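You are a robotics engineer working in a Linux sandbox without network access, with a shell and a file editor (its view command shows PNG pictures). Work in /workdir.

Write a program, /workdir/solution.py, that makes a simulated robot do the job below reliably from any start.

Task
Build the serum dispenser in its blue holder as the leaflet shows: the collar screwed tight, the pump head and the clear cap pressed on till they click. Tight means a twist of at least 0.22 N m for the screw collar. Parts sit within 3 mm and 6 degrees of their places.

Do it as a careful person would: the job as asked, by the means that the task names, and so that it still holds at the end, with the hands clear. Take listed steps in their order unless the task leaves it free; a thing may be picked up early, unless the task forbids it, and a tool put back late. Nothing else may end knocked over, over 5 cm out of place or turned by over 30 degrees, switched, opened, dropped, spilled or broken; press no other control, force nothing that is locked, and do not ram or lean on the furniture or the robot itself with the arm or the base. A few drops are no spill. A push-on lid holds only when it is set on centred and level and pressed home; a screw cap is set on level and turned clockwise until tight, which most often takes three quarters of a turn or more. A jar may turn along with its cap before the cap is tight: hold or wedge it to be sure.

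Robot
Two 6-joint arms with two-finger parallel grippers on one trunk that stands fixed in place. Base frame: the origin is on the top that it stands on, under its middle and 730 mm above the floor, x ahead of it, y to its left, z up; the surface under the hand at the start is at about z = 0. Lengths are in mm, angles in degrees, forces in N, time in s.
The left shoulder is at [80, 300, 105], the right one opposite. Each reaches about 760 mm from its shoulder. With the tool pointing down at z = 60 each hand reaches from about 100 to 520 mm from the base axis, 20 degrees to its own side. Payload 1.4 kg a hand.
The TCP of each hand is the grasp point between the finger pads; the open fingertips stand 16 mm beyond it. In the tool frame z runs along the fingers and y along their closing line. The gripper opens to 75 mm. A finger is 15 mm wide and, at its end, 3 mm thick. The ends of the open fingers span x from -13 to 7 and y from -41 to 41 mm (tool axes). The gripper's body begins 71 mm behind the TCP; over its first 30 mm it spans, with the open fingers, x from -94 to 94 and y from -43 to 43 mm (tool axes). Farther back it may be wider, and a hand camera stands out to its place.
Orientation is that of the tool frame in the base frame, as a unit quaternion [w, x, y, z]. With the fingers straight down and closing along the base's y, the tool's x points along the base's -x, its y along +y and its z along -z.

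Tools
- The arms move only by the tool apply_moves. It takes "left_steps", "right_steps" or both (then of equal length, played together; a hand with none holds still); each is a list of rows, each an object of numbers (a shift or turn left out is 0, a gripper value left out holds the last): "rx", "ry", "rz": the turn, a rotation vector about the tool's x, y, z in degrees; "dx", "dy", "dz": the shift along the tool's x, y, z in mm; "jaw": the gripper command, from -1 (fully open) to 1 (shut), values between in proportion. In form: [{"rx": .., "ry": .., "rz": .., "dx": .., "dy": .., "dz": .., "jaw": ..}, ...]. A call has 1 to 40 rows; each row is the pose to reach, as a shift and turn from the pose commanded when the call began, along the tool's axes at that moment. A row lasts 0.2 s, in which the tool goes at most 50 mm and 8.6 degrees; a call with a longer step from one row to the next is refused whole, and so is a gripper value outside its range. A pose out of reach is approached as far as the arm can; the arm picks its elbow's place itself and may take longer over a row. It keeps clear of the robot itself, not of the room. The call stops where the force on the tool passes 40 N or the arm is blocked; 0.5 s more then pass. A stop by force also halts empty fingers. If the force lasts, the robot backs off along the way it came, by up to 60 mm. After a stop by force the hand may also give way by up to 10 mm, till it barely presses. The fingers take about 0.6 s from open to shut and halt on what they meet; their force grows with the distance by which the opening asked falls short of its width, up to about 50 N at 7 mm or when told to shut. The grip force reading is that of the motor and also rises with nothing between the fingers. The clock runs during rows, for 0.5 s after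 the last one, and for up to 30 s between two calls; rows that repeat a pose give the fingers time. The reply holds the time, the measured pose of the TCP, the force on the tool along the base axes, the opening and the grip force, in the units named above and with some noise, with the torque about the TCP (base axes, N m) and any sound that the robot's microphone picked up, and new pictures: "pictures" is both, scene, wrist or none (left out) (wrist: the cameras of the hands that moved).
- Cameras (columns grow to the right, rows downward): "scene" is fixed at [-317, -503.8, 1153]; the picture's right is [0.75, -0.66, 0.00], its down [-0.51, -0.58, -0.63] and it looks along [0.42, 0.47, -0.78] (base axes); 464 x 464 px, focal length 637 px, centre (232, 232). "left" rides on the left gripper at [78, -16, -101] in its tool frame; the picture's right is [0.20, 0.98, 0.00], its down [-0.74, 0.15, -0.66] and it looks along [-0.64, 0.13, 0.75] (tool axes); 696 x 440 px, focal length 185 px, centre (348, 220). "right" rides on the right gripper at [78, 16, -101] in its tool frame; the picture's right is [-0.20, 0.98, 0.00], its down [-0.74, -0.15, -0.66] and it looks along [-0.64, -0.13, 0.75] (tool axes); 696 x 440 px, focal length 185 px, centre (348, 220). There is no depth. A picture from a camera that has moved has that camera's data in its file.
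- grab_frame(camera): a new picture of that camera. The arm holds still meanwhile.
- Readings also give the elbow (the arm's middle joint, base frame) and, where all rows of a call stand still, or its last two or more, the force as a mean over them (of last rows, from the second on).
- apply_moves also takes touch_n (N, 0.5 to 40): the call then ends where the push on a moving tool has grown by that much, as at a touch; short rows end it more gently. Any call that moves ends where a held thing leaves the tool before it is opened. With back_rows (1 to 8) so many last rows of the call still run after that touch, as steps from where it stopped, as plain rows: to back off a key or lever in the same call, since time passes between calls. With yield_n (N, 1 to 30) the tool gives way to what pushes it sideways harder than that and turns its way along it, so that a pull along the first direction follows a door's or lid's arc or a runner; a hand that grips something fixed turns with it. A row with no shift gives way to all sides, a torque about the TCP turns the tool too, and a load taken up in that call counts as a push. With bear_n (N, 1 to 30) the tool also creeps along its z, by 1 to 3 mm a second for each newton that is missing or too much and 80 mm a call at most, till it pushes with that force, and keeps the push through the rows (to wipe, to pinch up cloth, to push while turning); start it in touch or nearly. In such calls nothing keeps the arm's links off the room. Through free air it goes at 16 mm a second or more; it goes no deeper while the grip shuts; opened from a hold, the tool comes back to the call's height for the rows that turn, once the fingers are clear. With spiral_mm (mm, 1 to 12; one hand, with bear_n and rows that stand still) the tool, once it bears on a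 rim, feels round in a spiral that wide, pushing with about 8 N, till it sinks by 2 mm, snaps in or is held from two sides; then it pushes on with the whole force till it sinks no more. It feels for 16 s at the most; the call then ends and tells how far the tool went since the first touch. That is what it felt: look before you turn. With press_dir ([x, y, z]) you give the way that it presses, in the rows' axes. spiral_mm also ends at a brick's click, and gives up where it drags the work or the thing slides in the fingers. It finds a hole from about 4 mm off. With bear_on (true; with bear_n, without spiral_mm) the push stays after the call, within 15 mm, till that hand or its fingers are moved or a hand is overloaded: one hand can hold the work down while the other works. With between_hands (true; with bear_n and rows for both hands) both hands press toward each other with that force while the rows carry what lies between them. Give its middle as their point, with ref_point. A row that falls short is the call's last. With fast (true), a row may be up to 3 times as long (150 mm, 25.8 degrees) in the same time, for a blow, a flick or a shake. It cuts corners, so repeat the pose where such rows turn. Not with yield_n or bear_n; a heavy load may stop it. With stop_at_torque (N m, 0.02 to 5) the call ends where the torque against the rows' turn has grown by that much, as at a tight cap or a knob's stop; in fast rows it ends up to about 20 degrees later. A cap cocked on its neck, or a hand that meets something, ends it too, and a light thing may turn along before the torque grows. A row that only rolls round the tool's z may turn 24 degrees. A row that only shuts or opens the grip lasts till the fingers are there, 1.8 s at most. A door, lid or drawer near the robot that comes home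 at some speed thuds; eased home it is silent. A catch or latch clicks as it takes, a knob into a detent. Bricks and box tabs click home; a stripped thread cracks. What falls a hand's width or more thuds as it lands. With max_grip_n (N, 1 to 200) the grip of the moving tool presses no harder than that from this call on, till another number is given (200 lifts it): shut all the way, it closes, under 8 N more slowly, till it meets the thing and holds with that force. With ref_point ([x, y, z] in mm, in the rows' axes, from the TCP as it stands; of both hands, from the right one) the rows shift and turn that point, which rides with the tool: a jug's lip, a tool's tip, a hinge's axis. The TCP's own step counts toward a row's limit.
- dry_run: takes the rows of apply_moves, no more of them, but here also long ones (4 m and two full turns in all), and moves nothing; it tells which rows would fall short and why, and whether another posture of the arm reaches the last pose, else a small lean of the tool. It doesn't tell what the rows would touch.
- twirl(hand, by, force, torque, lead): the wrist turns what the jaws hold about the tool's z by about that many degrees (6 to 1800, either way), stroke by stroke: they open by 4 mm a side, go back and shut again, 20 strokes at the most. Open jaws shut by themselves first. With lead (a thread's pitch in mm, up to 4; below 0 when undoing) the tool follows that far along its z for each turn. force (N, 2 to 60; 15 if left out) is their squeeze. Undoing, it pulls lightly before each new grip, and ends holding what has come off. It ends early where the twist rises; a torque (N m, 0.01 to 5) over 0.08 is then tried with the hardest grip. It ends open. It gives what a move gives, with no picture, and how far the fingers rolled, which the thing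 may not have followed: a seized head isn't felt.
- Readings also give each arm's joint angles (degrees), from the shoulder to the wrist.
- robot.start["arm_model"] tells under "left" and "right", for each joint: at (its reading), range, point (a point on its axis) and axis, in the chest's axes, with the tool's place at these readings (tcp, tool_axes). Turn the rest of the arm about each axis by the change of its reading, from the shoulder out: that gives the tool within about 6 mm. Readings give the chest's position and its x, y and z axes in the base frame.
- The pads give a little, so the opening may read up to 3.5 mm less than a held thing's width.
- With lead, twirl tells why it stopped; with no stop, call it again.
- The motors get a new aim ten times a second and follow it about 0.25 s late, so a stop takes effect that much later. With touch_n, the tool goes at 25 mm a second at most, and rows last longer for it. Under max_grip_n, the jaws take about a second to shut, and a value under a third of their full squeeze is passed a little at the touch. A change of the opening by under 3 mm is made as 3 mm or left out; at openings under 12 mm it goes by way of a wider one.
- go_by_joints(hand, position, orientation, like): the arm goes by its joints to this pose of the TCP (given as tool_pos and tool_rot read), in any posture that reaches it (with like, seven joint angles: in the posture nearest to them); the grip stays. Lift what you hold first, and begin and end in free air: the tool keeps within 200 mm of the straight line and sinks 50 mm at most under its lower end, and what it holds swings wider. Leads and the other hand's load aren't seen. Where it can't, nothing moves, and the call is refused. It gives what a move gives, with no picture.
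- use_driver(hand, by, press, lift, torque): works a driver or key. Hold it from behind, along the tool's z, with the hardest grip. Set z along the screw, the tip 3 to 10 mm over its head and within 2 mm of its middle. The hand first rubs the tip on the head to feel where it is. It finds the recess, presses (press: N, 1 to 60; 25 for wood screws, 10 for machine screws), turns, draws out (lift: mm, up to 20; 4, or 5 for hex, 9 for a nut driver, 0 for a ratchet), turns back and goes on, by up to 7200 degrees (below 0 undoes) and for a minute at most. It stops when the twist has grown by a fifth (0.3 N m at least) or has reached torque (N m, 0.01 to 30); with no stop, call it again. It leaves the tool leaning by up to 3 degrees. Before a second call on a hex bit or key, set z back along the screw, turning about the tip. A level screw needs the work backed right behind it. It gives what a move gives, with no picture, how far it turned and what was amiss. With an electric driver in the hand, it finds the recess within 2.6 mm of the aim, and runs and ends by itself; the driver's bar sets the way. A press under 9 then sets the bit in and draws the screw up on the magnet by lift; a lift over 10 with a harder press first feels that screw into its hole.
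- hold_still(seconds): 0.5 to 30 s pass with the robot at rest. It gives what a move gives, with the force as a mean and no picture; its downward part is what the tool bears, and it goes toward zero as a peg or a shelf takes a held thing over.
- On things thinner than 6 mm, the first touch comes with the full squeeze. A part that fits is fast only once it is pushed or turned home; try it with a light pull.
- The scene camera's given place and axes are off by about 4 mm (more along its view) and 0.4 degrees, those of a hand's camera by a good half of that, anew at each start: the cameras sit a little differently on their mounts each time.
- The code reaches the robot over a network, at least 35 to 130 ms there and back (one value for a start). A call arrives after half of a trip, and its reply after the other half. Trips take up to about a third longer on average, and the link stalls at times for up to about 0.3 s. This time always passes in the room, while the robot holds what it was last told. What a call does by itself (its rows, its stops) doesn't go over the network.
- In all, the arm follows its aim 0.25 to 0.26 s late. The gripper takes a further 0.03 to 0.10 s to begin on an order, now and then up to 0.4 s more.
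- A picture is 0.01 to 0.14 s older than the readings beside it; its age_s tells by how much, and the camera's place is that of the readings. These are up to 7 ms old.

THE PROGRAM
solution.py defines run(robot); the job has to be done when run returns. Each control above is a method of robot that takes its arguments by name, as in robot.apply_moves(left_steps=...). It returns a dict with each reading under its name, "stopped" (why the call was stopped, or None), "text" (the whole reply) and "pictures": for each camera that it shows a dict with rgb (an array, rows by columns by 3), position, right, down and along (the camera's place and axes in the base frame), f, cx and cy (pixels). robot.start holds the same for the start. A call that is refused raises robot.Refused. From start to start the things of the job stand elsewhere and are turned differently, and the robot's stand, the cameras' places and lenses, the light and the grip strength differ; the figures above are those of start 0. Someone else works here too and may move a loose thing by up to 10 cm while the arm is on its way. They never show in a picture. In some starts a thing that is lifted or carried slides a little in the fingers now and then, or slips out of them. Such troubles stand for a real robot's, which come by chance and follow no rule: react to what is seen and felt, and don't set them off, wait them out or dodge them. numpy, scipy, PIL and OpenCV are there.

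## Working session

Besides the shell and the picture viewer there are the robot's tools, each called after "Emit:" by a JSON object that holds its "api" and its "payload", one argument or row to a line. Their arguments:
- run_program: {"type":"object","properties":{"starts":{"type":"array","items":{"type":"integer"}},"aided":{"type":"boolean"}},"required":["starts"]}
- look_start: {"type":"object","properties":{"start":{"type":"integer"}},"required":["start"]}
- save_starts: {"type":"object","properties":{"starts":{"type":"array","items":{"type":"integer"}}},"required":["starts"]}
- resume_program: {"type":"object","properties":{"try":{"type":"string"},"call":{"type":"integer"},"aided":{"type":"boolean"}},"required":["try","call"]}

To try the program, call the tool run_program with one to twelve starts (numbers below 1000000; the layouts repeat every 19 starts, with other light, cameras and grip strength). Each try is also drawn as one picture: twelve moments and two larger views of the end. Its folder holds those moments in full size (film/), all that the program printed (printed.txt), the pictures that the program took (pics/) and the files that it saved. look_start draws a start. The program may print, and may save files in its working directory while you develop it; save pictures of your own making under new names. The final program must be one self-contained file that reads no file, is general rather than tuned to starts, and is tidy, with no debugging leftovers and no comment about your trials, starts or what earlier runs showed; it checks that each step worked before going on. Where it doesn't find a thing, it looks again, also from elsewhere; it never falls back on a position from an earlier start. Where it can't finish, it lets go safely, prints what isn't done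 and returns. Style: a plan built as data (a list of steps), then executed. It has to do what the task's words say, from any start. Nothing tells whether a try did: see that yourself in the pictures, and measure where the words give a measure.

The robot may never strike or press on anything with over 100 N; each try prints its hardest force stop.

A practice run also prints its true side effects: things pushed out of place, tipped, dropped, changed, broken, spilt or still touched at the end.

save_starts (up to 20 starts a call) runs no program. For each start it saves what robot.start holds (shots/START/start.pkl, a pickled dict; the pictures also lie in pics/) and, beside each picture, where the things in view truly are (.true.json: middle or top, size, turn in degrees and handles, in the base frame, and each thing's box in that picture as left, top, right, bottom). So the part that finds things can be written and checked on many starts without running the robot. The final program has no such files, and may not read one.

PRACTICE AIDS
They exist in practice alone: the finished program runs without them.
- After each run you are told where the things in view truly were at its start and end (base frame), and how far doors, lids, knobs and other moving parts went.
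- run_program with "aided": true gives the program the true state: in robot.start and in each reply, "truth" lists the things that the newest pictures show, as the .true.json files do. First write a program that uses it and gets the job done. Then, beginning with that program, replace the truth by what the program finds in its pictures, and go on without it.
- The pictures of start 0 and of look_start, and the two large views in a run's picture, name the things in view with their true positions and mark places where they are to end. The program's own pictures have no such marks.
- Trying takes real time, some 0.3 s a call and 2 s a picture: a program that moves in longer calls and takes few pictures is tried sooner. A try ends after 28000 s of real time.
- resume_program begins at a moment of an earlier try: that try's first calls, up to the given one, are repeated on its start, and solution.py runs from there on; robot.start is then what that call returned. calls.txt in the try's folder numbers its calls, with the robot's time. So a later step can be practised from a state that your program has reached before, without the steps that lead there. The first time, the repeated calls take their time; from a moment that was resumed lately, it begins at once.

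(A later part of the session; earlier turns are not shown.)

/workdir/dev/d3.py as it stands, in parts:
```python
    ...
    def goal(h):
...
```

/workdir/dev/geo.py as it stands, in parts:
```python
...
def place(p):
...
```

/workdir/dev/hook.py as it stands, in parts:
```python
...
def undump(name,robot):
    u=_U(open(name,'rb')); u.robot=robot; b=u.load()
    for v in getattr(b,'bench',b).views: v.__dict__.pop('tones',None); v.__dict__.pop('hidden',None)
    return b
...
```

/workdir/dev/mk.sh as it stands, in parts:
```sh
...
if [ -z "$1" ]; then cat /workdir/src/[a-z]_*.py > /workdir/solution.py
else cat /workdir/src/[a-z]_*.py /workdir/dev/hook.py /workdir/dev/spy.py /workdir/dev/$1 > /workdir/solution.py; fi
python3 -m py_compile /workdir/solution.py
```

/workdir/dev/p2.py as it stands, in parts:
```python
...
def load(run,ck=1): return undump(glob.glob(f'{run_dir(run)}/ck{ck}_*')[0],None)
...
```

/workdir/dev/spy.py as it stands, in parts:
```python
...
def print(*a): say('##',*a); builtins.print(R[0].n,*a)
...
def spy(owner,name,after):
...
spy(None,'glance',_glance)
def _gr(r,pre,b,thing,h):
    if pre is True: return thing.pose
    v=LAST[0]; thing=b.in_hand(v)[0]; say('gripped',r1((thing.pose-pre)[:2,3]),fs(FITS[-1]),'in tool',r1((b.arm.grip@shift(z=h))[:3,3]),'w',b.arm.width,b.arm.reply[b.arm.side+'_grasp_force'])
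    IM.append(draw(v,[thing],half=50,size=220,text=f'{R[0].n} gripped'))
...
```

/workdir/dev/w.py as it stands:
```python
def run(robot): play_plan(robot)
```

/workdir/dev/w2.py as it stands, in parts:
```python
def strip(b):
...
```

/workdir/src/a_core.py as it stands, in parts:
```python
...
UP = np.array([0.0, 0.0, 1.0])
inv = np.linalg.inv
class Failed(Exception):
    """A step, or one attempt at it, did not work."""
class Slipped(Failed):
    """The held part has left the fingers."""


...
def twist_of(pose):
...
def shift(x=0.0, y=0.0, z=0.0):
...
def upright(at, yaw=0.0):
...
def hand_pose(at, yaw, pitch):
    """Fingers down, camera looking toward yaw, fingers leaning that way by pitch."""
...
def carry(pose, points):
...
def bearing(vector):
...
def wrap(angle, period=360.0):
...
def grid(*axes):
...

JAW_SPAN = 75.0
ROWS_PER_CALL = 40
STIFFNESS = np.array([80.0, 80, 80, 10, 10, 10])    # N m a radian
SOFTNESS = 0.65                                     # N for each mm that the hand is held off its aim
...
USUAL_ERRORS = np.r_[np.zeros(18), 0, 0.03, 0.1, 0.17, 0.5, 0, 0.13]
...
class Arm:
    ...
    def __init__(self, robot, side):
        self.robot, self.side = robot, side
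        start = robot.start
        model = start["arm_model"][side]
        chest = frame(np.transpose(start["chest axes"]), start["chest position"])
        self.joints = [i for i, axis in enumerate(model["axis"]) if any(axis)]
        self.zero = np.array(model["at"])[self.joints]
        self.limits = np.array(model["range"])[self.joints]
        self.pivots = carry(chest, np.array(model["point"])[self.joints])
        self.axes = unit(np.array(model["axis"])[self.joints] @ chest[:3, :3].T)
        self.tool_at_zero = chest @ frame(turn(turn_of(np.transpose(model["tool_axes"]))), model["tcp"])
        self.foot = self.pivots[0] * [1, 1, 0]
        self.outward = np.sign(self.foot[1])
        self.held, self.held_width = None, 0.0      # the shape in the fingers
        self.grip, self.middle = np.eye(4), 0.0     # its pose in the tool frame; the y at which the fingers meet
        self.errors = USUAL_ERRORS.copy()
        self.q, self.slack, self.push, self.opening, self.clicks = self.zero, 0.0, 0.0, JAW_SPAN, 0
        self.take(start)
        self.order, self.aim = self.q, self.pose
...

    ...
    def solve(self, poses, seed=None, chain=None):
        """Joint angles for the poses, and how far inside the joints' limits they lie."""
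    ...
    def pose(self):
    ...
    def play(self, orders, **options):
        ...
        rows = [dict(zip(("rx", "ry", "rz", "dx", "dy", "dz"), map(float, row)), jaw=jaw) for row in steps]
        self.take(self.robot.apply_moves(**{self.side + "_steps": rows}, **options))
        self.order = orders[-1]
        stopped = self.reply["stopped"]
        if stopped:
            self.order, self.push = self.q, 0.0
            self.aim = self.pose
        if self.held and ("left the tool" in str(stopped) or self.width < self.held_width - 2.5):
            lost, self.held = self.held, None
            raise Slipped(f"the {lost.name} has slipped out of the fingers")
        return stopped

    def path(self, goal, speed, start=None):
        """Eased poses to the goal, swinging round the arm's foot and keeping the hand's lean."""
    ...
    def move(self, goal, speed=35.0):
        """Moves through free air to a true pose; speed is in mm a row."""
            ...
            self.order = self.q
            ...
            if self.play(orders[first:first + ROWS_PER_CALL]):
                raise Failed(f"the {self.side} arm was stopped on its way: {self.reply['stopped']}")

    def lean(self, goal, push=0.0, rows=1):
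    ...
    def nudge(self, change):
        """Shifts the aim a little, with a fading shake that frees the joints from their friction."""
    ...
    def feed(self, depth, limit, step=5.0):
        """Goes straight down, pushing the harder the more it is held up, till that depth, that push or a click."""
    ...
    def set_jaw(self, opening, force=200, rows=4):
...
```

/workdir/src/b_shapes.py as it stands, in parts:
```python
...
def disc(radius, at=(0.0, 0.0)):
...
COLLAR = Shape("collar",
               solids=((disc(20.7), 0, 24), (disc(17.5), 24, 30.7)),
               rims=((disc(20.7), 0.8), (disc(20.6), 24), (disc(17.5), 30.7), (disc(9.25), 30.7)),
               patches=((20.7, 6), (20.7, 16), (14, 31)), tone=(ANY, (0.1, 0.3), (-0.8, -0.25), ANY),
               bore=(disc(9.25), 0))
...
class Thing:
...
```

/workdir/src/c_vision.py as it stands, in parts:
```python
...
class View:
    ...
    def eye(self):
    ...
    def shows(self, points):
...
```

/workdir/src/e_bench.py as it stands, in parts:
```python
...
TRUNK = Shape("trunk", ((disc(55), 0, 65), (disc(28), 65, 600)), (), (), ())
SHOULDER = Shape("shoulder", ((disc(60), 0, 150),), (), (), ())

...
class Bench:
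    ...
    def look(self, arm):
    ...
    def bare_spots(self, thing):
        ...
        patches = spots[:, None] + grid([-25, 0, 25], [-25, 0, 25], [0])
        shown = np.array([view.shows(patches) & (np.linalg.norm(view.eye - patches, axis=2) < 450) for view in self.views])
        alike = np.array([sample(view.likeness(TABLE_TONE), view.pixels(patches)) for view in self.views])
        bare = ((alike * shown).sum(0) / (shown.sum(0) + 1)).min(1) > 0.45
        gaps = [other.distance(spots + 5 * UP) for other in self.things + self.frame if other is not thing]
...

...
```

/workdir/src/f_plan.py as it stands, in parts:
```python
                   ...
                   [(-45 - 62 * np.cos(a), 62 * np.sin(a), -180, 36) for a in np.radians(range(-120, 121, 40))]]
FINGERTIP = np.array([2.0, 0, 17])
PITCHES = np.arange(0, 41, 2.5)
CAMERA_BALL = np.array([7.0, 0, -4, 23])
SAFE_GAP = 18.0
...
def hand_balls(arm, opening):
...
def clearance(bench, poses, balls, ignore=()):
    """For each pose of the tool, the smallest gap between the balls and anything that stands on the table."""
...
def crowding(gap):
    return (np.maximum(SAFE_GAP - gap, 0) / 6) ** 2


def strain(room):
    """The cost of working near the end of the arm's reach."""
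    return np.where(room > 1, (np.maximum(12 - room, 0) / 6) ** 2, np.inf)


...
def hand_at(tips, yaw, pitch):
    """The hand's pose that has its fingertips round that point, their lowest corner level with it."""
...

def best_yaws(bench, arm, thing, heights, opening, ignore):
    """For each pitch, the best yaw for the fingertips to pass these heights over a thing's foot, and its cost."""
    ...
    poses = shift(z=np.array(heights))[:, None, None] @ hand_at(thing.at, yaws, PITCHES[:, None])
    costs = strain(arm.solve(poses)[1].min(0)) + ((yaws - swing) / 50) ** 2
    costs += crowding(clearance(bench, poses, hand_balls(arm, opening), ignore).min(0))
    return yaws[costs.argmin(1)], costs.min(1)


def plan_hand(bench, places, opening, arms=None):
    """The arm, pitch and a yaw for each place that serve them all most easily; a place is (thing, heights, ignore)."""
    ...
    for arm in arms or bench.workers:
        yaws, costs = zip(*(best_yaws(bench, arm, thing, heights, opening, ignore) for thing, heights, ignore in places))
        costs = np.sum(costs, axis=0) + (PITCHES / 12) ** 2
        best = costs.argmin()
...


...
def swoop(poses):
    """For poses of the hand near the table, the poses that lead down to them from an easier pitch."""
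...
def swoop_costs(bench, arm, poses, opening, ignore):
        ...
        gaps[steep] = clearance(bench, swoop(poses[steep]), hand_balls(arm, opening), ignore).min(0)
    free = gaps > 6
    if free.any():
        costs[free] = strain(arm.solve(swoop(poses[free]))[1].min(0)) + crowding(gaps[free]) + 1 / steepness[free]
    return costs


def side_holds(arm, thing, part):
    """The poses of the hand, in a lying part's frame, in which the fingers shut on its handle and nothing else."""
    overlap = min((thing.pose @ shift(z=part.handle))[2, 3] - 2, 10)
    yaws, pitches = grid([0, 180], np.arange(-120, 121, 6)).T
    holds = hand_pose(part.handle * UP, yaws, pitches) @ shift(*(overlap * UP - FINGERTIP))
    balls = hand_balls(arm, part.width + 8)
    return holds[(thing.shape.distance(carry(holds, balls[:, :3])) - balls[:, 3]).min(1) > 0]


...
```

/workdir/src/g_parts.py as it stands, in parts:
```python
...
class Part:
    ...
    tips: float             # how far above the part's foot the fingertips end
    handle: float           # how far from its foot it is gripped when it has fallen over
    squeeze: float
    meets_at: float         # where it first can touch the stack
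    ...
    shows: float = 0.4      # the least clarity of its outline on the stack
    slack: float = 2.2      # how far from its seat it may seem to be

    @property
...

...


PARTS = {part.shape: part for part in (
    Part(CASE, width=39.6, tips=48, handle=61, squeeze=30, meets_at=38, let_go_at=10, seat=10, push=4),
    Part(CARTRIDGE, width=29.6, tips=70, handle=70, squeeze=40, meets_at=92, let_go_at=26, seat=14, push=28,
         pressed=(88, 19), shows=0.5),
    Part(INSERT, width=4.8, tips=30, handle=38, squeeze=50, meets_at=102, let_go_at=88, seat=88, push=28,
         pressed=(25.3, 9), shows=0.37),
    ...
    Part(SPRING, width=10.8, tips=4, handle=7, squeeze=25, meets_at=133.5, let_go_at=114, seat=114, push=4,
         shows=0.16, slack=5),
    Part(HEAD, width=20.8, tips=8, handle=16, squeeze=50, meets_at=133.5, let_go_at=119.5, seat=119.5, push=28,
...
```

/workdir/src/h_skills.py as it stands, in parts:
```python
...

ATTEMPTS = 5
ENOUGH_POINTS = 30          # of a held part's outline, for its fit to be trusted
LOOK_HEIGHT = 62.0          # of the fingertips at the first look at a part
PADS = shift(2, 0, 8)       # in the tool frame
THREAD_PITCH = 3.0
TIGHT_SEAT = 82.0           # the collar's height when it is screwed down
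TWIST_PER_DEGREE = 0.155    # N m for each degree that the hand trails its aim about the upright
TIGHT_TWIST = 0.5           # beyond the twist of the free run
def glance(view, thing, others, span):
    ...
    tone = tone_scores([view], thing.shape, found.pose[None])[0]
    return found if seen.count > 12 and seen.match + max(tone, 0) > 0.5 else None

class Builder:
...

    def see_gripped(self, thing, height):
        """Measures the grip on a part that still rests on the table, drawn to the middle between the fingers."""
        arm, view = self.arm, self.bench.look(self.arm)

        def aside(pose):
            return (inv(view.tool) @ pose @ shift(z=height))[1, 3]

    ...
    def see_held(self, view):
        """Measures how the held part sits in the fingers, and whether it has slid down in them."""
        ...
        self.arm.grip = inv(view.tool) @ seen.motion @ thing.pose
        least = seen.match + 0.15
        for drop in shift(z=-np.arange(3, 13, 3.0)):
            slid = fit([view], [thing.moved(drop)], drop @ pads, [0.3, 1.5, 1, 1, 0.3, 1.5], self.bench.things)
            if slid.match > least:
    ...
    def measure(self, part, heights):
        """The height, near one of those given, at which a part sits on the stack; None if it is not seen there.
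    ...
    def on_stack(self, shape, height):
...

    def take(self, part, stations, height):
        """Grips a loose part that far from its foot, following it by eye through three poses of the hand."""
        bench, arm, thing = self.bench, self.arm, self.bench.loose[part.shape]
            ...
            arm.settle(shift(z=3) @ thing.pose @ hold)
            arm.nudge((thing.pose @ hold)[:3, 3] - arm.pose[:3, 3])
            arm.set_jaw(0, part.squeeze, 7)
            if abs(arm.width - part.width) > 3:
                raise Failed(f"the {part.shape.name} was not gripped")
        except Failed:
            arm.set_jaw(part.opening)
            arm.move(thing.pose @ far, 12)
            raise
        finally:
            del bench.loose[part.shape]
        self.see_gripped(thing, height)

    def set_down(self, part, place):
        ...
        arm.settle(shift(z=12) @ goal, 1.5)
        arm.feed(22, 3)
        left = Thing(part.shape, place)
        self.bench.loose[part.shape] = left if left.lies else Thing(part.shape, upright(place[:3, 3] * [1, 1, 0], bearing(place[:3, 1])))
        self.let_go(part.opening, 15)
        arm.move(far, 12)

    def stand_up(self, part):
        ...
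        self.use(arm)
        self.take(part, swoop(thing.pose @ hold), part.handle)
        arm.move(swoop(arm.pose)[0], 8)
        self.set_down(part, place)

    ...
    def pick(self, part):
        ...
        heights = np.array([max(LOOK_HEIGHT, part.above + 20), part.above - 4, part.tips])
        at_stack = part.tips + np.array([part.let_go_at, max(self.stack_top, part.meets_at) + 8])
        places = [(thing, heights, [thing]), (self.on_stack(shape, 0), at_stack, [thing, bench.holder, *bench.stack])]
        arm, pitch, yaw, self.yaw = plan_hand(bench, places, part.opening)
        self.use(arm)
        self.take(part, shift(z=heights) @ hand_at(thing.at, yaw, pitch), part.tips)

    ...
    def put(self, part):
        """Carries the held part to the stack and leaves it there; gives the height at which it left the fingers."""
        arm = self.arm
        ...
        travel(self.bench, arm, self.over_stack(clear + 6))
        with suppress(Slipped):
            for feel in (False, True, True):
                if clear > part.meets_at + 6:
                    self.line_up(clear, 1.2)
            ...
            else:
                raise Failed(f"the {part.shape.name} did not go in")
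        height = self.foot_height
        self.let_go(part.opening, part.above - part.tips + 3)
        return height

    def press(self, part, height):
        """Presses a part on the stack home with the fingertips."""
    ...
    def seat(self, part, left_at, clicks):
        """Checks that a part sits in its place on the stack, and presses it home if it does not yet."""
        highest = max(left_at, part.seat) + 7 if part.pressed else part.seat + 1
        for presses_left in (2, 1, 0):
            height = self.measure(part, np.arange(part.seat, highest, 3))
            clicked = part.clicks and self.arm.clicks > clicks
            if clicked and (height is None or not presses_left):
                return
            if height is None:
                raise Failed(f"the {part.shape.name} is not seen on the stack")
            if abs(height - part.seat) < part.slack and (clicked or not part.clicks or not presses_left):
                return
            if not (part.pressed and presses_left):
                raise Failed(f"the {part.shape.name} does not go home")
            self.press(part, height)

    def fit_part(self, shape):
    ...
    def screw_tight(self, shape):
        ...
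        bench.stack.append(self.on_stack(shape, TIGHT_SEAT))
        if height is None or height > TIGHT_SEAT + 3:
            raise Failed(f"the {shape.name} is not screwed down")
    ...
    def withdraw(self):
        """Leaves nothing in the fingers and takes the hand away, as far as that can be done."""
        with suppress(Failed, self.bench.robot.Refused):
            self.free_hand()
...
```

```bash
cd /workdir; python3 - <<'E'
import re
def sub(f,a,b,n=1):
    s=open(f).read(); assert s.count(a)==n,(f,a,s.count(a)); open(f,'w').write(s.replace(a,b))
A='src/a_core.py'; F='src/f_plan.py'; G='src/g_parts.py'; H='src/h_skills.py'; Z='src/z_main.py'; E='src/e_bench.py'
sub(A,'''        self.take(self.robot.apply_moves(**{self.side + "_steps": rows}, **options))
''','''        try:
            self.take(self.robot.apply_moves(**{self.side + "_steps": rows}, **options))
        except self.robot.Refused as refusal:
            raise Failed(f"the {self.side} arm refused a move ({refusal})") from None
''')
sub(A,'''        if self.held and ("left the tool" in str(stopped) or self.width < self.held_width - 2.5):
            lost, self.held = self.held, None
            raise Slipped(f"the {lost.name} has slipped out of the fingers")
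        return stopped
''','''        if self.held and ("left the tool" in str(stopped) or self.width < self.held_width / 2):
            lost, self.held = self.held, None
            raise Slipped(f"the {lost.name} has slipped out of the fingers")
        if self.held and self.width < self.held_width - 2.5:
            self.held_width, self.grip = self.width, self.hanging_grip()
            raise Failed(f"the {self.held.name} has slid to the fingertips")
        return stopped

    def hanging_grip(self):
        """The grip if the held part has slid down as far as it can without falling."""
        part = self.pose @ self.grip
        spare = carry(part, self.held.corners)[:, 2].max() - (self.pose @ shift(*FINGERTIP))[2, 3] - 3
        return inv(self.pose) @ shift(z=-max(spare, 0)) @ part
''')
sub(A,'''                raise Failed(f"the {self.side} arm was stopped on its way: {self.reply['stopped']}")
''','''                raise Failed(f"the {self.side} arm was stopped on its way ({self.reply['stopped']})")
        self.expect_at(goal, 40)

    def expect_at(self, goal, within):
        if np.linalg.norm(goal[:3, 3] - self.pose[:3, 3]) > within:
            self.order, self.aim = self.q, self.pose
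            raise Failed(f"the {self.side} hand fell short of its goal")
''')
sub(A,'''JAW_SPAN = 75.0
''','''JAW_SPAN = 75.0
FINGERTIP = np.array([2.0, 0, 17])                  # in the tool frame
''')
sub(F,'''FINGERTIP = np.array([2.0, 0, 17])
''','')
sub(A,'''        self.errors = USUAL_ERRORS.copy()
''','''        self.errors = USUAL_ERRORS.copy()
        self.missed = np.zeros((0, 4, 4))           # the poses at which a grip has failed
''')
sub(F,'''    return np.where(room > 1, (np.maximum(12 - room, 0) / 6) ** 2, np.inf)
''','''    return np.where(room > 1, (np.maximum(12 - room, 0) / 5) ** 2, np.inf)


def repetition(arm, poses):
    """The cost of poses that are like one at which a grip has failed."""
    unlike = twist_of(inv(arm.missed) @ poses[..., None, :, :]) / np.repeat([25, 40], 3)
    return 6 * np.exp(-(unlike ** 2).sum(-1)).sum(-1)
''')
sub(F,'''    costs = strain(arm.solve(poses)[1].min(0)) + ((yaws - swing) / 50) ** 2
''','''    costs = strain(arm.solve(poses)[1].min(0)) + ((yaws - swing) / 50) ** 2 + repetition(arm, poses[-1])
''')
sub(F,'''    free = gaps > 6
    if free.any():
        costs[free] = strain(arm.solve(swoop(poses[free]))[1].min(0)) + crowding(gaps[free]) + 1 / steepness[free]
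''','''    free = gaps > 0
    if free.any():
        costs[free] = strain(arm.solve(swoop(poses[free]))[1].min(0)) + 1 / steepness[free]
        costs[free] += crowding(gaps[free]) + repetition(arm, poses[free])
''')
sub(F,'''    return (np.maximum(SAFE_GAP - gap, 0) / 6) ** 2
''','''    """The cost of passing that close to something."""
    return (np.maximum(SAFE_GAP - gap, 0) / 6) ** 2 + np.maximum(6 - gap, 0) ** 2
''')
sub(F,'''    """The poses of the hand, in a lying part's frame, in which the fingers shut on its handle and nothing else."""
    overlap = min((thing.pose @ shift(z=part.handle))[2, 3] - 2, 10)
    yaws, pitches = grid([0, 180], np.arange(-120, 121, 6)).T
    holds = hand_pose(part.handle * UP, yaws, pitches) @ shift(*(overlap * UP - FINGERTIP))
''','''    """The poses of the hand, in a lying part's frame, in which the fingers shut on a handle and nothing else."""
    heights, yaws, pitches = np.r_[grid(part.handles[:1], [0, 180], np.arange(-120, 121, 6)),
                                   grid(part.handles[1:], [0, 180], [-105, -90, -75, 75, 90, 105])].T
    handles = np.outer(heights, UP)
    overlaps = np.minimum(carry(thing.pose, handles)[:, 2] - 2, 10)
    holds = hand_pose(handles, yaws, pitches) @ shift(z=overlaps) @ shift(*-FINGERTIP)
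''')
sub(G,'''    handle: float           # how far from its foot it is gripped when it has fallen over
''','''    handles: tuple          # how far from its foot it may be gripped when it has fallen over, best first
''')
sub(G,'''    slack: float = 2.2      # how far from its seat it may seem to be
''','')
s=open(G).read()
s=s.replace('handle=61','handles=(61, 38, 14)').replace('handle=70','handles=(70, 42, 14)'); s=re.sub(r'handle=(\d+)',r'handles=(\1,)',s); s=s.replace(', slack=5',''); open(G,'w').write(s)
sub(E,'disc(60), 0, 150','disc(72), 0, 150')

sub(H,'ATTEMPTS = 5','ATTEMPTS = 8')
sub(H,'''PADS = shift(2, 0, 8)       # in the tool frame
''','''PADS = shift(2, 0, 8)       # in the tool frame
SURELY_HOME = 2.2           # a part that is seen so near its seat needs no further press
HEIGHT_ERROR = 4.5          # the most by which a height is seen wrongly
''')
sub(H,'seen.match + max(tone, 0) > 0.5','seen.match + max(tone, 0) > 0.35')
sub(H,'''    def see_gripped(self, thing, height):''','''    def see_gripped(self, thing):''')
sub(H,'''        arm, view = self.arm, self.bench.look(self.arm)

        def aside''','''        arm, view = self.arm, self.bench.look(self.arm)
        height = (inv(thing.pose) @ view.tool @ PADS)[2, 3]

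        def aside''')
sub(H,'''        least = seen.match + 0.15
        for drop in shift(z=-np.arange(3, 13, 3.0)):
''','''        least = seen.match + 0.15
        for drop in shift(z=-np.arange(3, thing.shape.height - PARTS[thing.shape].tips, 3)):
''')
sub(H,'''    def take(self, part, stations, height):
        """Grips a loose part that far from its foot, following it by eye through three poses of the hand."""''','''    def take(self, part, stations):
        """Follows a loose part by eye through three poses of the hand, grips it and lifts it back to the first."""''')
sub(H,'''            arm.nudge((thing.pose @ hold)[:3, 3] - arm.pose[:3, 3])
''','''            arm.nudge((thing.pose @ hold)[:3, 3] - arm.pose[:3, 3])
            arm.expect_at(thing.pose @ hold, 6)
''')
sub(H,'''        except Failed:
            arm.set_jaw(part.opening)
''','''        except Failed:
            arm.missed = np.r_[arm.missed, [thing.pose @ hold]]
            arm.set_jaw(part.opening)
''')
sub(H,'''        self.see_gripped(thing, height)
''','''        self.see_gripped(thing)
        arm.move(thing.pose @ far, 10)
        self.see_held(bench.look(arm))
''')
sub(H,'arm.feed(22, 3)','arm.feed(55, 3)')
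sub(H,'''        left = Thing(part.shape, place)
        self.bench.loose[part.shape] = left if left.lies else Thing(part.shape, upright(place[:3, 3] * [1, 1, 0], bearing(place[:3, 1])))
''','''        left = Thing(part.shape, place)
        if not left.lies:
            left.pose = upright(left.at * [1, 1, 0], bearing(place[:3, 1]))
        self.bench.loose[part.shape] = left
''')
sub(H,'''        self.take(part, swoop(thing.pose @ hold), part.handle)
        arm.move(swoop(arm.pose)[0], 8)
''','''        self.take(part, swoop(thing.pose @ hold))
''')
sub(H,'''        at_stack = part.tips + np.array([part.let_go_at, max(self.stack_top, part.meets_at) + 8])
''','''        at_stack = [part.let_go_at + part.tips, part.let_go_at + part.above,
                    max(self.stack_top, part.meets_at) + 12 + part.tips]
''')
sub(H,'''hand_at(thing.at, yaw, pitch), part.tips)''','''hand_at(thing.at, yaw, pitch))''')
sub(H,'''        for presses_left in (2, 1, 0):
            height = self.measure(part, np.arange(part.seat, highest, 3))
            clicked = part.clicks and self.arm.clicks > clicks
            if clicked and (height is None or not presses_left):
                return
            if height is None:
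                raise Failed(f"the {part.shape.name} is not seen on the stack")
            if abs(height - part.seat) < part.slack and (clicked or not part.clicks or not presses_left):
                return
            if not (part.pressed and presses_left):
                raise Failed(f"the {part.shape.name} does not go home")
            self.press(part, height)
''','''        for presses_left in (2, 1, 0) if part.pressed else (0,):
            height = self.measure(part, np.arange(part.seat, highest, 3))
            clicked = part.clicks and self.arm.clicks > clicks
            if clicked and (height is None or not presses_left):
                return
            if height is None:
                raise Failed(f"the {part.shape.name} is not seen on the stack")
            off = abs(height - part.seat)
            if not presses_left and off > HEIGHT_ERROR:
                raise Failed(f"the {part.shape.name} does not go home")
            if not presses_left or (off < SURELY_HOME and (clicked or not part.clicks)):
                return
            self.press(part, height)
''')
sub(H,'height > TIGHT_SEAT + 3:','height > TIGHT_SEAT + HEIGHT_ERROR:')
sub(H,'with suppress(Failed, self.bench.robot.Refused):','with suppress(Failed):',2)
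sub('dev/spy.py','def _gr(r,pre,b,thing,h):','def _gr(r,pre,b,thing):\n    h=PARTS[thing.shape].tips')
E
dev/mk.sh w.py; awk 'length>120{print FILENAME": "FNR": "length}' src/*.py; cat src/g_parts.py | tail -14
```

```text
src/e_bench.py: 120: 123
src/f_plan.py: 118: 121

PARTS = {part.shape: part for part in (
    Part(CASE, width=39.6, tips=48, handles=(61, 38, 14), squeeze=30, meets_at=38, let_go_at=10, seat=10, push=4),
    Part(CARTRIDGE, width=29.6, tips=70, handles=(70, 42, 14), squeeze=40, meets_at=92, let_go_at=26, seat=14, push=28,
         pressed=(88, 19), shows=0.5),
    Part(INSERT, width=4.8, tips=30, handles=(38,), squeeze=50, meets_at=102, let_go_at=88, seat=88, push=28,
         pressed=(25.3, 9), shows=0.37),
    Part(COLLAR, width=41, tips=7, handles=(16,), squeeze=30, meets_at=103.5, let_go_at=88, seat=88, push=11),
    Part(SPRING, width=10.8, tips=4, handles=(7,), squeeze=25, meets_at=133.5, let_go_at=114, seat=114, push=4,
         shows=0.16),
    Part(HEAD, width=20.8, tips=8, handles=(16,), squeeze=50, meets_at=133.5, let_go_at=119.5, seat=119.5, push=28,
         pressed=(25, 9), clicks=True),
    Part(CAP, width=39.8, tips=16, handles=(28,), squeeze=35, meets_at=116, let_go_at=107, seat=107, push=28,
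         pressed=(42, 24), clicks=True, shows=0.32))}
```

```bash
cd /workdir; python3 - <<'E'
import re
def sub(f,a,b,n=1):
    s=open(f).read(); assert s.count(a)==n,(f,a,s.count(a)); open(f,'w').write(s.replace(a,b))
A='src/a_core.py'; F='src/f_plan.py'; G='src/g_parts.py'; H='src/h_skills.py'; Z='src/z_main.py'; E='src/e_bench.py'
sub(A,'''raise Failed(f"the {self.held.name} has slid to the fingertips")''','''raise Slipped(f"the {self.held.name} has slid to the fingertips")''')
sub(A,'"""The held part has left the fingers."""','"""The held part has left the fingers, or is about to."""')
sub(A,'''        self.missed = np.zeros((0, 4, 4))           # the poses''','''        self.missed = []                            # the poses''')
sub(F,'''    unlike = twist_of(inv(arm.missed) @ poses[..., None, :, :]) / np.repeat([25, 40], 3)
    return 6 * np.exp(-(unlike ** 2).sum(-1)).sum(-1)
''','''    offsets = (twist_of(inv(missed) @ poses) / np.repeat([25, 40], 3) for missed in arm.missed)
    return sum(6 * np.exp(-(offset ** 2).sum(-1)) for offset in offsets)
''')
sub(H,'arm.missed = np.r_[arm.missed, [thing.pose @ hold]]','arm.missed.append(thing.pose @ hold)')
sub(H,'''        with suppress(Slipped):
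            for feel''','''        try:
            for feel''')
sub(H,'''                raise Failed(f"the {part.shape.name} did not go in")
        height = self.foot_height
''','''                raise Failed(f"the {part.shape.name} did not go in")
            height = self.foot_height
        except Slipped:
            height = part.meets_at
''')
sub(H,'gives the height at which it left the fingers."""','gives the greatest height at which it may sit."""')
sub(H,'''        highest = max(left_at, part.seat) + 7 if''','''        highest = max(left_at, part.seat) + 7 if''')
sub(E,'''        shown = np.array([view.shows(patches) & (np.linalg.norm(view.eye - patches, axis=2) < 450) for view in self.views])
''','''        shown = np.array([view.shows(patches) & (np.linalg.norm(view.eye - patches, axis=2) < 450)
                          for view in self.views])
''')
sub(F,'''        yaws, costs = zip(*(best_yaws(bench, arm, thing, heights, opening, ignore) for thing, heights, ignore in places))
''','''        yaws, costs = zip(*(best_yaws(bench, arm, opening, *place) for place in places))
''')
sub(F,'def best_yaws(bench, arm, thing, heights, opening, ignore):','def best_yaws(bench, arm, opening, thing, heights, ignore):')
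sub('dev/hook.py','''    for v in getattr(b,'bench',b).views: v.__dict__''','''    for a in getattr(b,'bench',b).arms: a.__dict__.setdefault('missed',[])
    bb=getattr(b,'bench',b); bb.frame=[Thing(TRUNK, np.eye(4))] + [Thing(SHOULDER, shift(*arm.foot)) for arm in bb.arms]
    for v in getattr(b,'bench',b).views: v.__dict__''')
E
dev/mk.sh w.py
cat > dev/p4.py <<'E'
from p2 import *
import re,os
class Stop(Exception): pass
seen=set()
for d in sorted(glob.glob('/workdir/runs/03[016]_*'))+sorted(glob.glob('/workdir/runs/029_*')):
    s=int(d.split('start')[1])%19
    if s in seen or not glob.glob(d+'/ck1_*'): continue
    seen.add(s); b=load(os.path.basename(d)); bench=b.bench; out=[]
    old=[l.split('plan ')[1].strip() for l in open(d+'/spy.txt') if ' plan ' in l and l.count('.')==3]
    for sh,part in PARTS.items():
        if sh not in bench.loose: out.append('-'); continue
        thing=bench.loose[sh]
        heights = np.array([max(LOOK_HEIGHT, part.above + 20), part.above - 4, part.tips])
        at_stack = [part.let_go_at + part.tips, part.let_go_at + part.above, max(b.stack_top, part.meets_at) + 12 + part.tips]
        places = [(thing, heights, [thing]), (b.on_stack(sh, 0), at_stack, [thing, bench.holder, *bench.stack])]
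        arm,pitch,y1,y2=plan_hand(bench,places,part.opening)
        P=shift(z=heights)@hand_at(thing.at,y1,pitch); g=clearance(bench,P,hand_balls(arm,part.opening),[thing]).min(); r1=arm.solve(P)[1].min()
        P2=shift(z=np.array(at_stack))@hand_at(b.on_stack(sh,0).at,y2,pitch); r2=arm.solve(P2)[1].min()
        out.append('%s p%2.0f y%3.0f g%2.0f r%2.0f/%2.0f'%(arm.side[0],pitch,wrap(y1-bearing(thing.at-arm.foot)),g,r1,r2))
        del bench.loose[sh]; bench.stack.append(b.on_stack(sh,part.seat if sh is not COLLAR else 82))
    print('%2d'%s,' | '.join(out),flush=True)
E
cd dev; export OMP_NUM_THREADS=1 OPENBLAS_NUM_THREADS=1; time python3 p4.py
```

```text
10 l p15 y 25 g40 r10/20 | l p18 y  0 g82 r22/10 | l p12 y  0 g40 r24/11 | l p15 y  0 g19 r12/12 | l p12 y  0 g43 r30/10 | l p15 y  0 g30 r22/11 | l p18 y  0 g30 r31/11
12 l p 5 y 23 g33 r16/10 | r p15 y  0 g46 r25/ 9 | r p12 y  0 g50 r13/13 | r p12 y-30 g18 r27/11 | r p12 y 10 g25 r22/11 | r p22 y 10 g15 r44/25 | l p15 y  0 g32 r35/ 8
13 l p 5 y 66 g17 r 6/15 | l p15 y 30 g18 r15/10 | l p10 y  0 g33 r25/11 | l p10 y 10 g17 r29/10 | - | l p12 y-30 g20 r26/11 | l p15 y  0 g21 r30/10
14 r p 8 y -5 g33 r14/10 | r p18 y  0 g53 r12/ 9 | l p15 y  0 g20 r24/ 9 | r p15 y  0 g36 r31/10 | r p15 y-10 g16 r33/11 | r p15 y  0 g19 r28/ 9 | l p20 y  0 g20 r25/10
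15 l p 2 y 11 g45 r13/13 | l p12 y 20 g18 r17/ 8 | l p10 y 20 g17 r25/12 | l p10 y  0 g21 r28/10 | l p10 y-30 g17 r22/11 | l p10 y  0 g26 r13/ 9 | l p15 y  0 g31 r34/11
16 l p 2 y 56 g39 r10/15 | l p12 y  0 g54 r18/10 | l p 8 y 20 g22 r14/11 | l p 8 y  0 g51 r25/ 9 | l p10 y  0 g15 r33/13 | l p10 y-10 g12 r33/11 | l p15 y  0 g36 r15/13
17 l p10 y 66 g15 r 4/ 9 | r p15 y  0 g55 r26/ 9 | r p10 y 10 g18 r16/ 9 | r p12 y 10 g23 r37/11 | r p12 y  0 g48 r32/12 | r p15 y  0 g19 r10/14 | l p20 y  0 g45 r32/10
18 l p 0 y -0 g26 r11/14 | l p12 y  0 g81 r18/ 9 | l p 8 y 20 g19 r24/11 | l p 8 y 50 g11 r20/ 9 | l p 8 y  0 g29 r29/10 | l p 8 y 40 g16 r23/ 9 | l p12 y  0 g29 r32/ 9
 3 l p 8 y-21 g52 r18/12 | r p15 y  0 g50 r15/10 | l p12 y  0 g66 r30/10 | l p12 y 40 g18 r26/ 9 | r p12 y 10 g17 r37/13 | r p12 y  0 g33 r20/11 | r p15 y  0 g46 r36/10
 6 r p10 y 22 g33 r10/14 | r p20 y 10 g15 r20/14 | l p25 y-30 g15 r35/26 | l p12 y 10 g19 r27/10 | l p12 y 10 g19 r23/10 | l p12 y  0 g19 r13/ 9 | r p18 y  0 g19 r27/10
 8 l p 5 y -8 g44 r13/14 | r p25 y 10 g15 r25/11 | l p10 y 10 g20 r27/11 | l p10 y  0 g48 r15/ 9 | l p10 y  0 g23 r29/10 | l p12 y  0 g31 r17/11 | l p10 y 40 g13 r26/ 4
 9 r p10 y 40 g34 r12/11 | l p18 y  0 g59 r23/10 | l p12 y 30 g30 r22/11 | l p12 y  0 g19 r23/ 9 | l p12 y 40 g15 r16/10 | l p15 y  0 g22 r22/11 | l p18 y 10 g12 r33/11
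11 l p 0 y 31 g29 r14/18 | l p10 y  0 g34 r23/10 | l p 2 y  0 g31 r26/10 | l p 5 y  0 g59 r29/11 | l p 5 y  0 g25 r31/12 | l p 5 y  0 g31 r31/10 | l p10 y 20 g19 r31/10
 0 l p 0 y 27 g41 r12/15 | l p12 y 30 g31 r18/10 | l p 8 y  0 g30 r27/12 | l p 8 y  0 g27 r29/10 | l p18 y 20 g14 r39/21 | l p 8 y 50 g15 r24/10 | l p12 y  0 g25 r27/11
 1 l p10 y -2 g37 r12/14 | r p18 y  0 g50 r21/11 | r p12 y  0 g20 r21/11 | l p15 y 10 g14 r36/12 | r p12 y 20 g19 r13/10 | r p15 y 10 g20 r36/12 | r p18 y  0 g40 r36/11
 2 r p 5 y 28 g25 r17/12 | r p15 y  0 g34 r26/ 9 | l p15 y  0 g58 r29/11 | r p12 y 30 g14 r24/11 | r p12 y  0 g13 r36/12 | r p12 y  0 g46 r36/10 | r p15 y  0 g31 r24/ 9
 4 r p12 y  4 g20 r13/21 | l p12 y  0 g38 r18/10 | l p 8 y 30 g22 r25/11 | l p 8 y  0 g44 r31/ 9 | r p12 y  0 g33 r37/10 | l p35 y-60 g 8 r36/40 | l p12 y  0 g37 r21/10
 5 l p 5 y-30 g53 r15/12 | r p15 y  0 g34 r25/10 | r p 8 y-40 g16 r25/ 7 | r p10 y  0 g24 r23/ 9 | r p10 y  0 g36 r32/10 | l p35 y-40 g10 r30/40 | l p15 y  0 g27 r33/ 9
 7 l p 8 y 33 g51 r12/14 | l p18 y 30 g31 r16/11 | l p12 y  0 g30 r25/11 | l p12 y  0 g33 r20/10 | l p12 y-40 g19 r14/10 | l p20 y  0 g22 r16/18 | l p18 y  0 g35 r28/11
real	5m55.592s
user	5m50.844s
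sys	0m2.383s
```

```bash
cd /workdir; for s in 4 5 23 24; do for d in runs/03[016]_start$s; do [ -f $d/spy.txt ] && echo $d $(grep -A1 "===== 7" $d/spy.txt | tail -1); done; done; grep -n "missed\|Slipped" src/*.py; grep -n "cand pump insert\|hunt pump insert\|TRUE pump insert" runs/036_*/spy.txt runs/035_*/spy.txt | cut -c1-200 | head -50
```

```text
runs/031_start4 378 plan left [ 35. -148.5 -54.8]
runs/031_start5 379 plan left [ 35. -132.4 -58.5]
runs/031_start23 362 plan left [ 35. -148.5 -54.8]
runs/031_start24 399 plan left [ 35. -132.6 -58.6]
src/a_core.py:26:class Slipped(Failed):
src/a_core.py:141:        self.missed = []                            # the poses at which a grip has failed
src/a_core.py:229:            raise Slipped(f"the {lost.name} has slipped out of the fingers")
src/a_core.py:232:            raise Slipped(f"the {self.held.name} has slid to the fingertips")
src/f_plan.py:54:    offsets = (twist_of(inv(missed) @ poses) / np.repeat([25, 40], 3) for missed in arm.missed)
src/h_skills.py:199:            arm.missed.append(thing.pose @ hold)
src/h_skills.py:312:        except Slipped:
runs/036_start0/spy.txt:7:  48   cand pump insert 0 23 0.56[354. 230.] 0.07[ 194. -180.] 0.01[39.  5.] 0.03[ 381. -238.] 0.01[ 67. 365.] 0.01[ 261. -211.] 0.00[ 211. -204.] 0.01[33. 24.]
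runs/036_start1/spy.txt:7:  50   cand pump insert 0 24 0.58[111. 128.] 0.04[ 247. -284.] 0.02[37. -2.] 0.00[ 247. -346.] 0.01[ 247. -299.] 0.01[ 301. -313.] 0.01[ 343. -344.] 0.01[ 247. -380.]
runs/036_start10/spy.txt:7:  50   cand pump insert 0 24 0.41[404. 172.] 0.02[53.  9.] 0.00[ 94. 353.] 0.00[ 260. -267.] 0.00[434. 170.] 0.02[ 265. -185.] 0.01[ 312. -210.] 0.00[33. 33.]
runs/036_start10/spy.txt:96: 269       TRUE pump insert [384. 183.  23.   0.] (was [390. 172.  23.   0.] )
runs/036_start10/spy.txt:97: 281   cand pump insert 0 6 0.41[398. 184.] -0.00[412. 184.] 0.00[364. 120.] 0.01[336.  44.] 0.01[340. 148.] -0.00[389. 120.] -0.00[433. 181.] 0.00[366. 147.]
runs/036_start10/spy.txt:98: 281   cand pump insert 64.0 6 0.14[393. 185.] 0.00[364. 132.] 0.00[328.  64.]
runs/036_start10/spy.txt:99: 281   cand pump insert 111.0 6 0.20[407. 181.] 0.01[367. 116.] 0.00[341.  64.]
runs/036_start10/spy.txt:100: 281 hunt pump insert [397.6 184.1  22.8] tilt 0 dir -179
runs/036_start10/spy.txt:107: 300       TRUE pump insert [299.  99. 130.   0.] (was [384. 182.  23.   0.] ) est [312.1 101.6 130.7]
runs/036_start10/spy.txt:113: 323       TRUE pump insert [301.  99. 111.   0.] (was [300. 100. 130.   0.] )
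runs/036_start10/spy.txt:127: 385   cand pump insert 0 5 -0.00[415.  82.] 0.00[362.  63.] 0.01[333.  42.] 0.00[357.  29.] 0.01[361.  98.] 0.00[375.   6.] 0.00[453. 101.] -0.00[418. 124.]
runs/036_start10/spy.txt:128: 385   cand pump insert 64.0 5 0.00[357.  75.] 0.00[432.  58.] 0.02[337.  59.]
runs/036_start10/spy.txt:129: 385   cand pump insert 111.0 5 0.01[320.  52.] 0.00[357.  64.] 0.00[349.  39.]
runs/036_start10/spy.txt:130: 399   cand pump insert 0 6 0.06[ 251. -179.] 0.02[ 259. -193.] 0.01[ 309. -231.] 0.01[ 25. -12.] 0.01[ 354. -180.] 0.03[ 7. 10.] 0.00[ 243. -231.] 0.01[ 313. -211.]
runs/036_start10/spy.txt:131: 399   cand pump insert 64.0 6 0.06[ 247. -186.] 0.02[32. -6.] 0.03[ 315. -190.]
runs/036_start10/spy.txt:132: 399   cand pump insert 111.0 6 0.05[ 243. -191.] 0.00[ 260. -271.] 0.04[ 246. -209.]
runs/036_start10/spy.txt:133: 412   cand pump insert 0 6 0.06[ 488. -257.] 0.03[ 421. -185.] 0.03[18. -2.] 0.01[ 428. -304.] 0.01[48. 16.] 0.02[496. -56.] 0.01[599. -70.] 0.00[ 454. -189.]
runs/036_start10/spy.txt:134: 412   cand pump insert 64.0 6 0.04[ 493. -248.] 0.06[ 451. -180.] 0.09[ 421. -298.]
runs/036_start10/spy.txt:135: 412   cand pump insert 111.0 6 0.05[ 452. -179.] 0.02[506. -70.] 0.03[590. -65.]
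runs/036_start10/spy.txt:138: 422   cand pump insert 0 5 0.01[30.  2.] 0.01[52.  2.] 0.02[41. 26.] 0.00[ 6. 95.] 0.00[ 27. -33.] 0.00[286.  13.] 0.01[255. 173.] 0.00[13. 69.]
runs/036_start10/spy.txt:139: 422   cand pump insert 64.0 5 0.05[  5. -25.] 0.03[32. 16.] 0.01[249. 168.]
runs/036_start10/spy.txt:140: 422   cand pump insert 111.0 5 0.07[ 19. -15.] 0.07[44. 13.] 0.00[ 9. 76.]
runs/036_start10/spy.txt:141: 435   cand pump insert 0 6 0.07[ 251. -178.] -0.01[ 44. -10.] 0.01[ 255. -212.] 0.03[ 6. 10.] 0.01[ 309. -231.] 0.01[ 309. -268.] 0.01[564. 400.] 0.01[ 307. -167.]
runs/036_start10/spy.txt:142: 435   cand pump insert 64.0 6 0.06[ 246. -186.] 0.03[ 247. -192.] 0.03[31. -9.]
runs/036_start10/spy.txt:143: 435   cand pump insert 111.0 6 0.03[ 242. -186.] 0.04[ 34. -21.] 0.00[ 246. -304.]
runs/036_start10/spy.txt:144: 448   cand pump insert 0 6 0.06[ 488. -257.] 0.02[ 421. -185.] 0.03[ 427. -302.] 0.01[49. 16.] 0.03[18. -3.] 0.01[602. -69.] 0.02[492. -56.] 0.00[ 531. -238.]
runs/036_start10/spy.txt:145: 448   cand pump insert 64.0 6 0.06[ 490. -248.] 0.06[ 445. -180.] 0.07[ 418. -288.]
runs/036_start10/spy.txt:146: 448   cand pump insert 111.0 6 0.05[ 450. -179.] 0.04[603. -68.] 0.03[503. -64.]
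runs/036_start10/spy.txt:149: 458   cand pump insert 0 5 0.01[30.  2.] 0.01[52.  3.] 0.01[41. 25.] 0.00[ 28. -32.] 0.01[255. 171.] 0.00[296.  14.] 0.00[ 5. 95.] 0.00[266.  26.]
runs/036_start10/spy.txt:150: 458   cand pump insert 64.0 5 0.03[  4. -25.] 0.03[33. 16.] 0.01[247. 168.]
runs/036_start10/spy.txt:151: 458   cand pump insert 111.0 5 0.06[44. 14.] 0.06[ 17. -20.] 0.00[15. 76.]
runs/036_start10/spy.txt:152: 471   cand pump insert 0 6 0.06[ 252. -178.] -0.00[ 33. -16.] 0.01[ 311. -230.] 0.03[ 6. 11.] 0.00[ 309. -268.] 0.01[ 259. -195.] 0.00[ 244. -225.] 0.01[ 315. -207.]
runs/036_start10/spy.txt:153: 471   cand pump insert 64.0 6 0.04[ 247. -190.] 0.00[ 17. -19.] 0.02[ 247. -193.]
runs/036_start10/spy.txt:154: 471   cand pump insert 111.0 6 0.00[ 242. -187.] 0.03[33. -3.] 0.02[ 246. -211.]
runs/036_start10/spy.txt:155: 484   cand pump insert 0 6 0.06[ 488. -257.] 0.03[ 421. -185.] 0.03[ 427. -303.] 0.01[49. 25.] 0.03[17. -4.] 0.01[598. -70.] 0.02[492. -56.] 0.03[ 96. 357.]
runs/036_start10/spy.txt:156: 484   cand pump insert 64.0 6 0.05[ 489. -248.] 0.06[ 443. -180.] 0.12[ 422. -300.]
runs/036_start10/spy.txt:157: 484   cand pump insert 111.0 6 0.06[ 432. -190.] 0.04[604. -67.] 0.02[505. -70.]
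runs/036_start11/spy.txt:7:  33   cand pump insert 0 11 0.35[290. 360.] 0.08[169. 165.] 0.02[370. 305.] 0.00[176.  90.] 0.01[418. 128.] 0.02[ 22. 348.] 0.01[358. 507.] 0.01[398. 161.]
runs/036_start11/spy.txt:87: 214       TRUE pump insert [313. 361.  23.   0.] (was [313. 363.  23.   0.] )
runs/036_start11/spy.txt:91: 219       TRUE pump insert [287. 329.  11. 112.] (was [313. 361.  23.   0.] )
runs/036_start11/spy.txt:92: 229   cand pump insert 0 6 0.15[269. 333.] 0.01[236. 510.] 0.00[358. 508.] 0.00[365. 387.] 0.00[274. 434.] 0.00[281. 413.] 0.01[426. 288.] 0.01[425. 389.]
runs/036_start11/spy.txt:93: 229   cand pump insert 64.0 6 0.14[266. 340.] 0.00[241. 486.] 0.00[359. 511.]
runs/036_start11/spy.txt:94: 229   cand pump insert 111.0 6 0.25[263. 325.] 0.00[240. 486.] 0.00[387. 392.]
runs/036_start11/spy.txt:95: 229 hunt pump insert [263.1 325.3  10.9] tilt 111 dir -130
runs/036_start11/spy.txt:101: 244       TRUE pump insert [292. 334.  13. 108.] (was [287. 329.  11. 112.] )
runs/036_start11/spy.txt:106: 265       TRUE pump insert [335. 259.  17.  63.] (was [292. 334.  13. 108.] )
runs/036_start11/spy.txt:111: 276       TRUE pump insert [339. 260.  17.  63.] (was [335. 259.  17.  63.] )
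runs/036_start11/spy.txt:116: 297       TRUE pump insert [116. 430.  23.   0.] (was [339. 260.  17.  63.] )
runs/036_start11/spy.txt:122: 312       TRUE pump insert [250. 450. 131.   0.] (was [116. 430.  23.   1.] ) est [229.2 448.7 130.9]
runs/036_start11/spy.txt:125: 314       TRUE pump insert [249. 449. 133.   0.] (was [250. 450. 131.   0.] ) est [228.6 448.2 130.6]
```

```bash
cd /workdir; grep -n "TRUE pump insert.* 1[01][0-9]\.\] (" runs/03[3-6]_*/spy.txt | cut -c1-160; grep -n "hunt pump insert" runs/03[3-6]_*/spy.txt | cut -c1-160; for d in runs/036_*; do echo $d $(grep STOPPED $d/spy.txt | cut -c1-160); done
```

```text
runs/036_start11/spy.txt:91: 219       TRUE pump insert [287. 329.  11. 112.] (was [313. 361.  23.   0.] )
runs/036_start11/spy.txt:101: 244       TRUE pump insert [292. 334.  13. 108.] (was [287. 329.  11. 112.] )
runs/036_start2/spy.txt:132: 302       TRUE pump insert [321. 155.  11. 112.] (was [381. 174.  23.   0.] )
runs/036_start2/spy.txt:146: 350       TRUE pump insert [322. 154.  12. 106.] (was [321. 155.  11. 112.] )
runs/035_start5/spy.txt:7: 186 hunt pump insert [ 73.8 -92.   16.8] tilt 64 dir 51
runs/036_start10/spy.txt:100: 281 hunt pump insert [397.6 184.1  22.8] tilt 0 dir -179
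runs/036_start11/spy.txt:95: 229 hunt pump insert [263.1 325.3  10.9] tilt 111 dir -130
runs/036_start14/spy.txt:113: 316 hunt pump insert [378.2  79.   16.8] tilt 64 dir 100
runs/036_start2/spy.txt:142: 340 hunt pump insert [335.9 151.2  16.8] tilt 64 dir 15
runs/036_start2/spy.txt:160: 397 hunt pump insert [372.5 135.5  16.8] tilt 64 dir -50
runs/036_start0 138 ## STOPPED push the cartridge into the case the cartridge could not be put in
runs/036_start1 203 ## STOPPED push the cartridge into the case the cartridge could not be put in
runs/036_start10 484 ## STOPPED press the pump insert into the cartridge the pump insert could not be put in
runs/036_start11 534 ## STOPPED set the collar on the case's neck the collar could not be put in
runs/036_start13 147 ## STOPPED stand the case in the holder the case could not be put in
runs/036_start14 745 ## STOPPED press the pump head on till it clicks the pump head could not be put in
runs/036_start18 176 ## STOPPED stand the case in the holder the case could not be put in
runs/036_start2
runs/036_start3 78 ## STOPPED stand the case in the holder the case could not be put in
runs/036_start7 367 ## STOPPED push the cartridge into the case the cartridge could not be put in
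runs/036_start8 173 ## STOPPED push the cartridge into the case the cartridge could not be put in
runs/036_start9 83 ## STOPPED stand the case in the holder the case could not be put in
```

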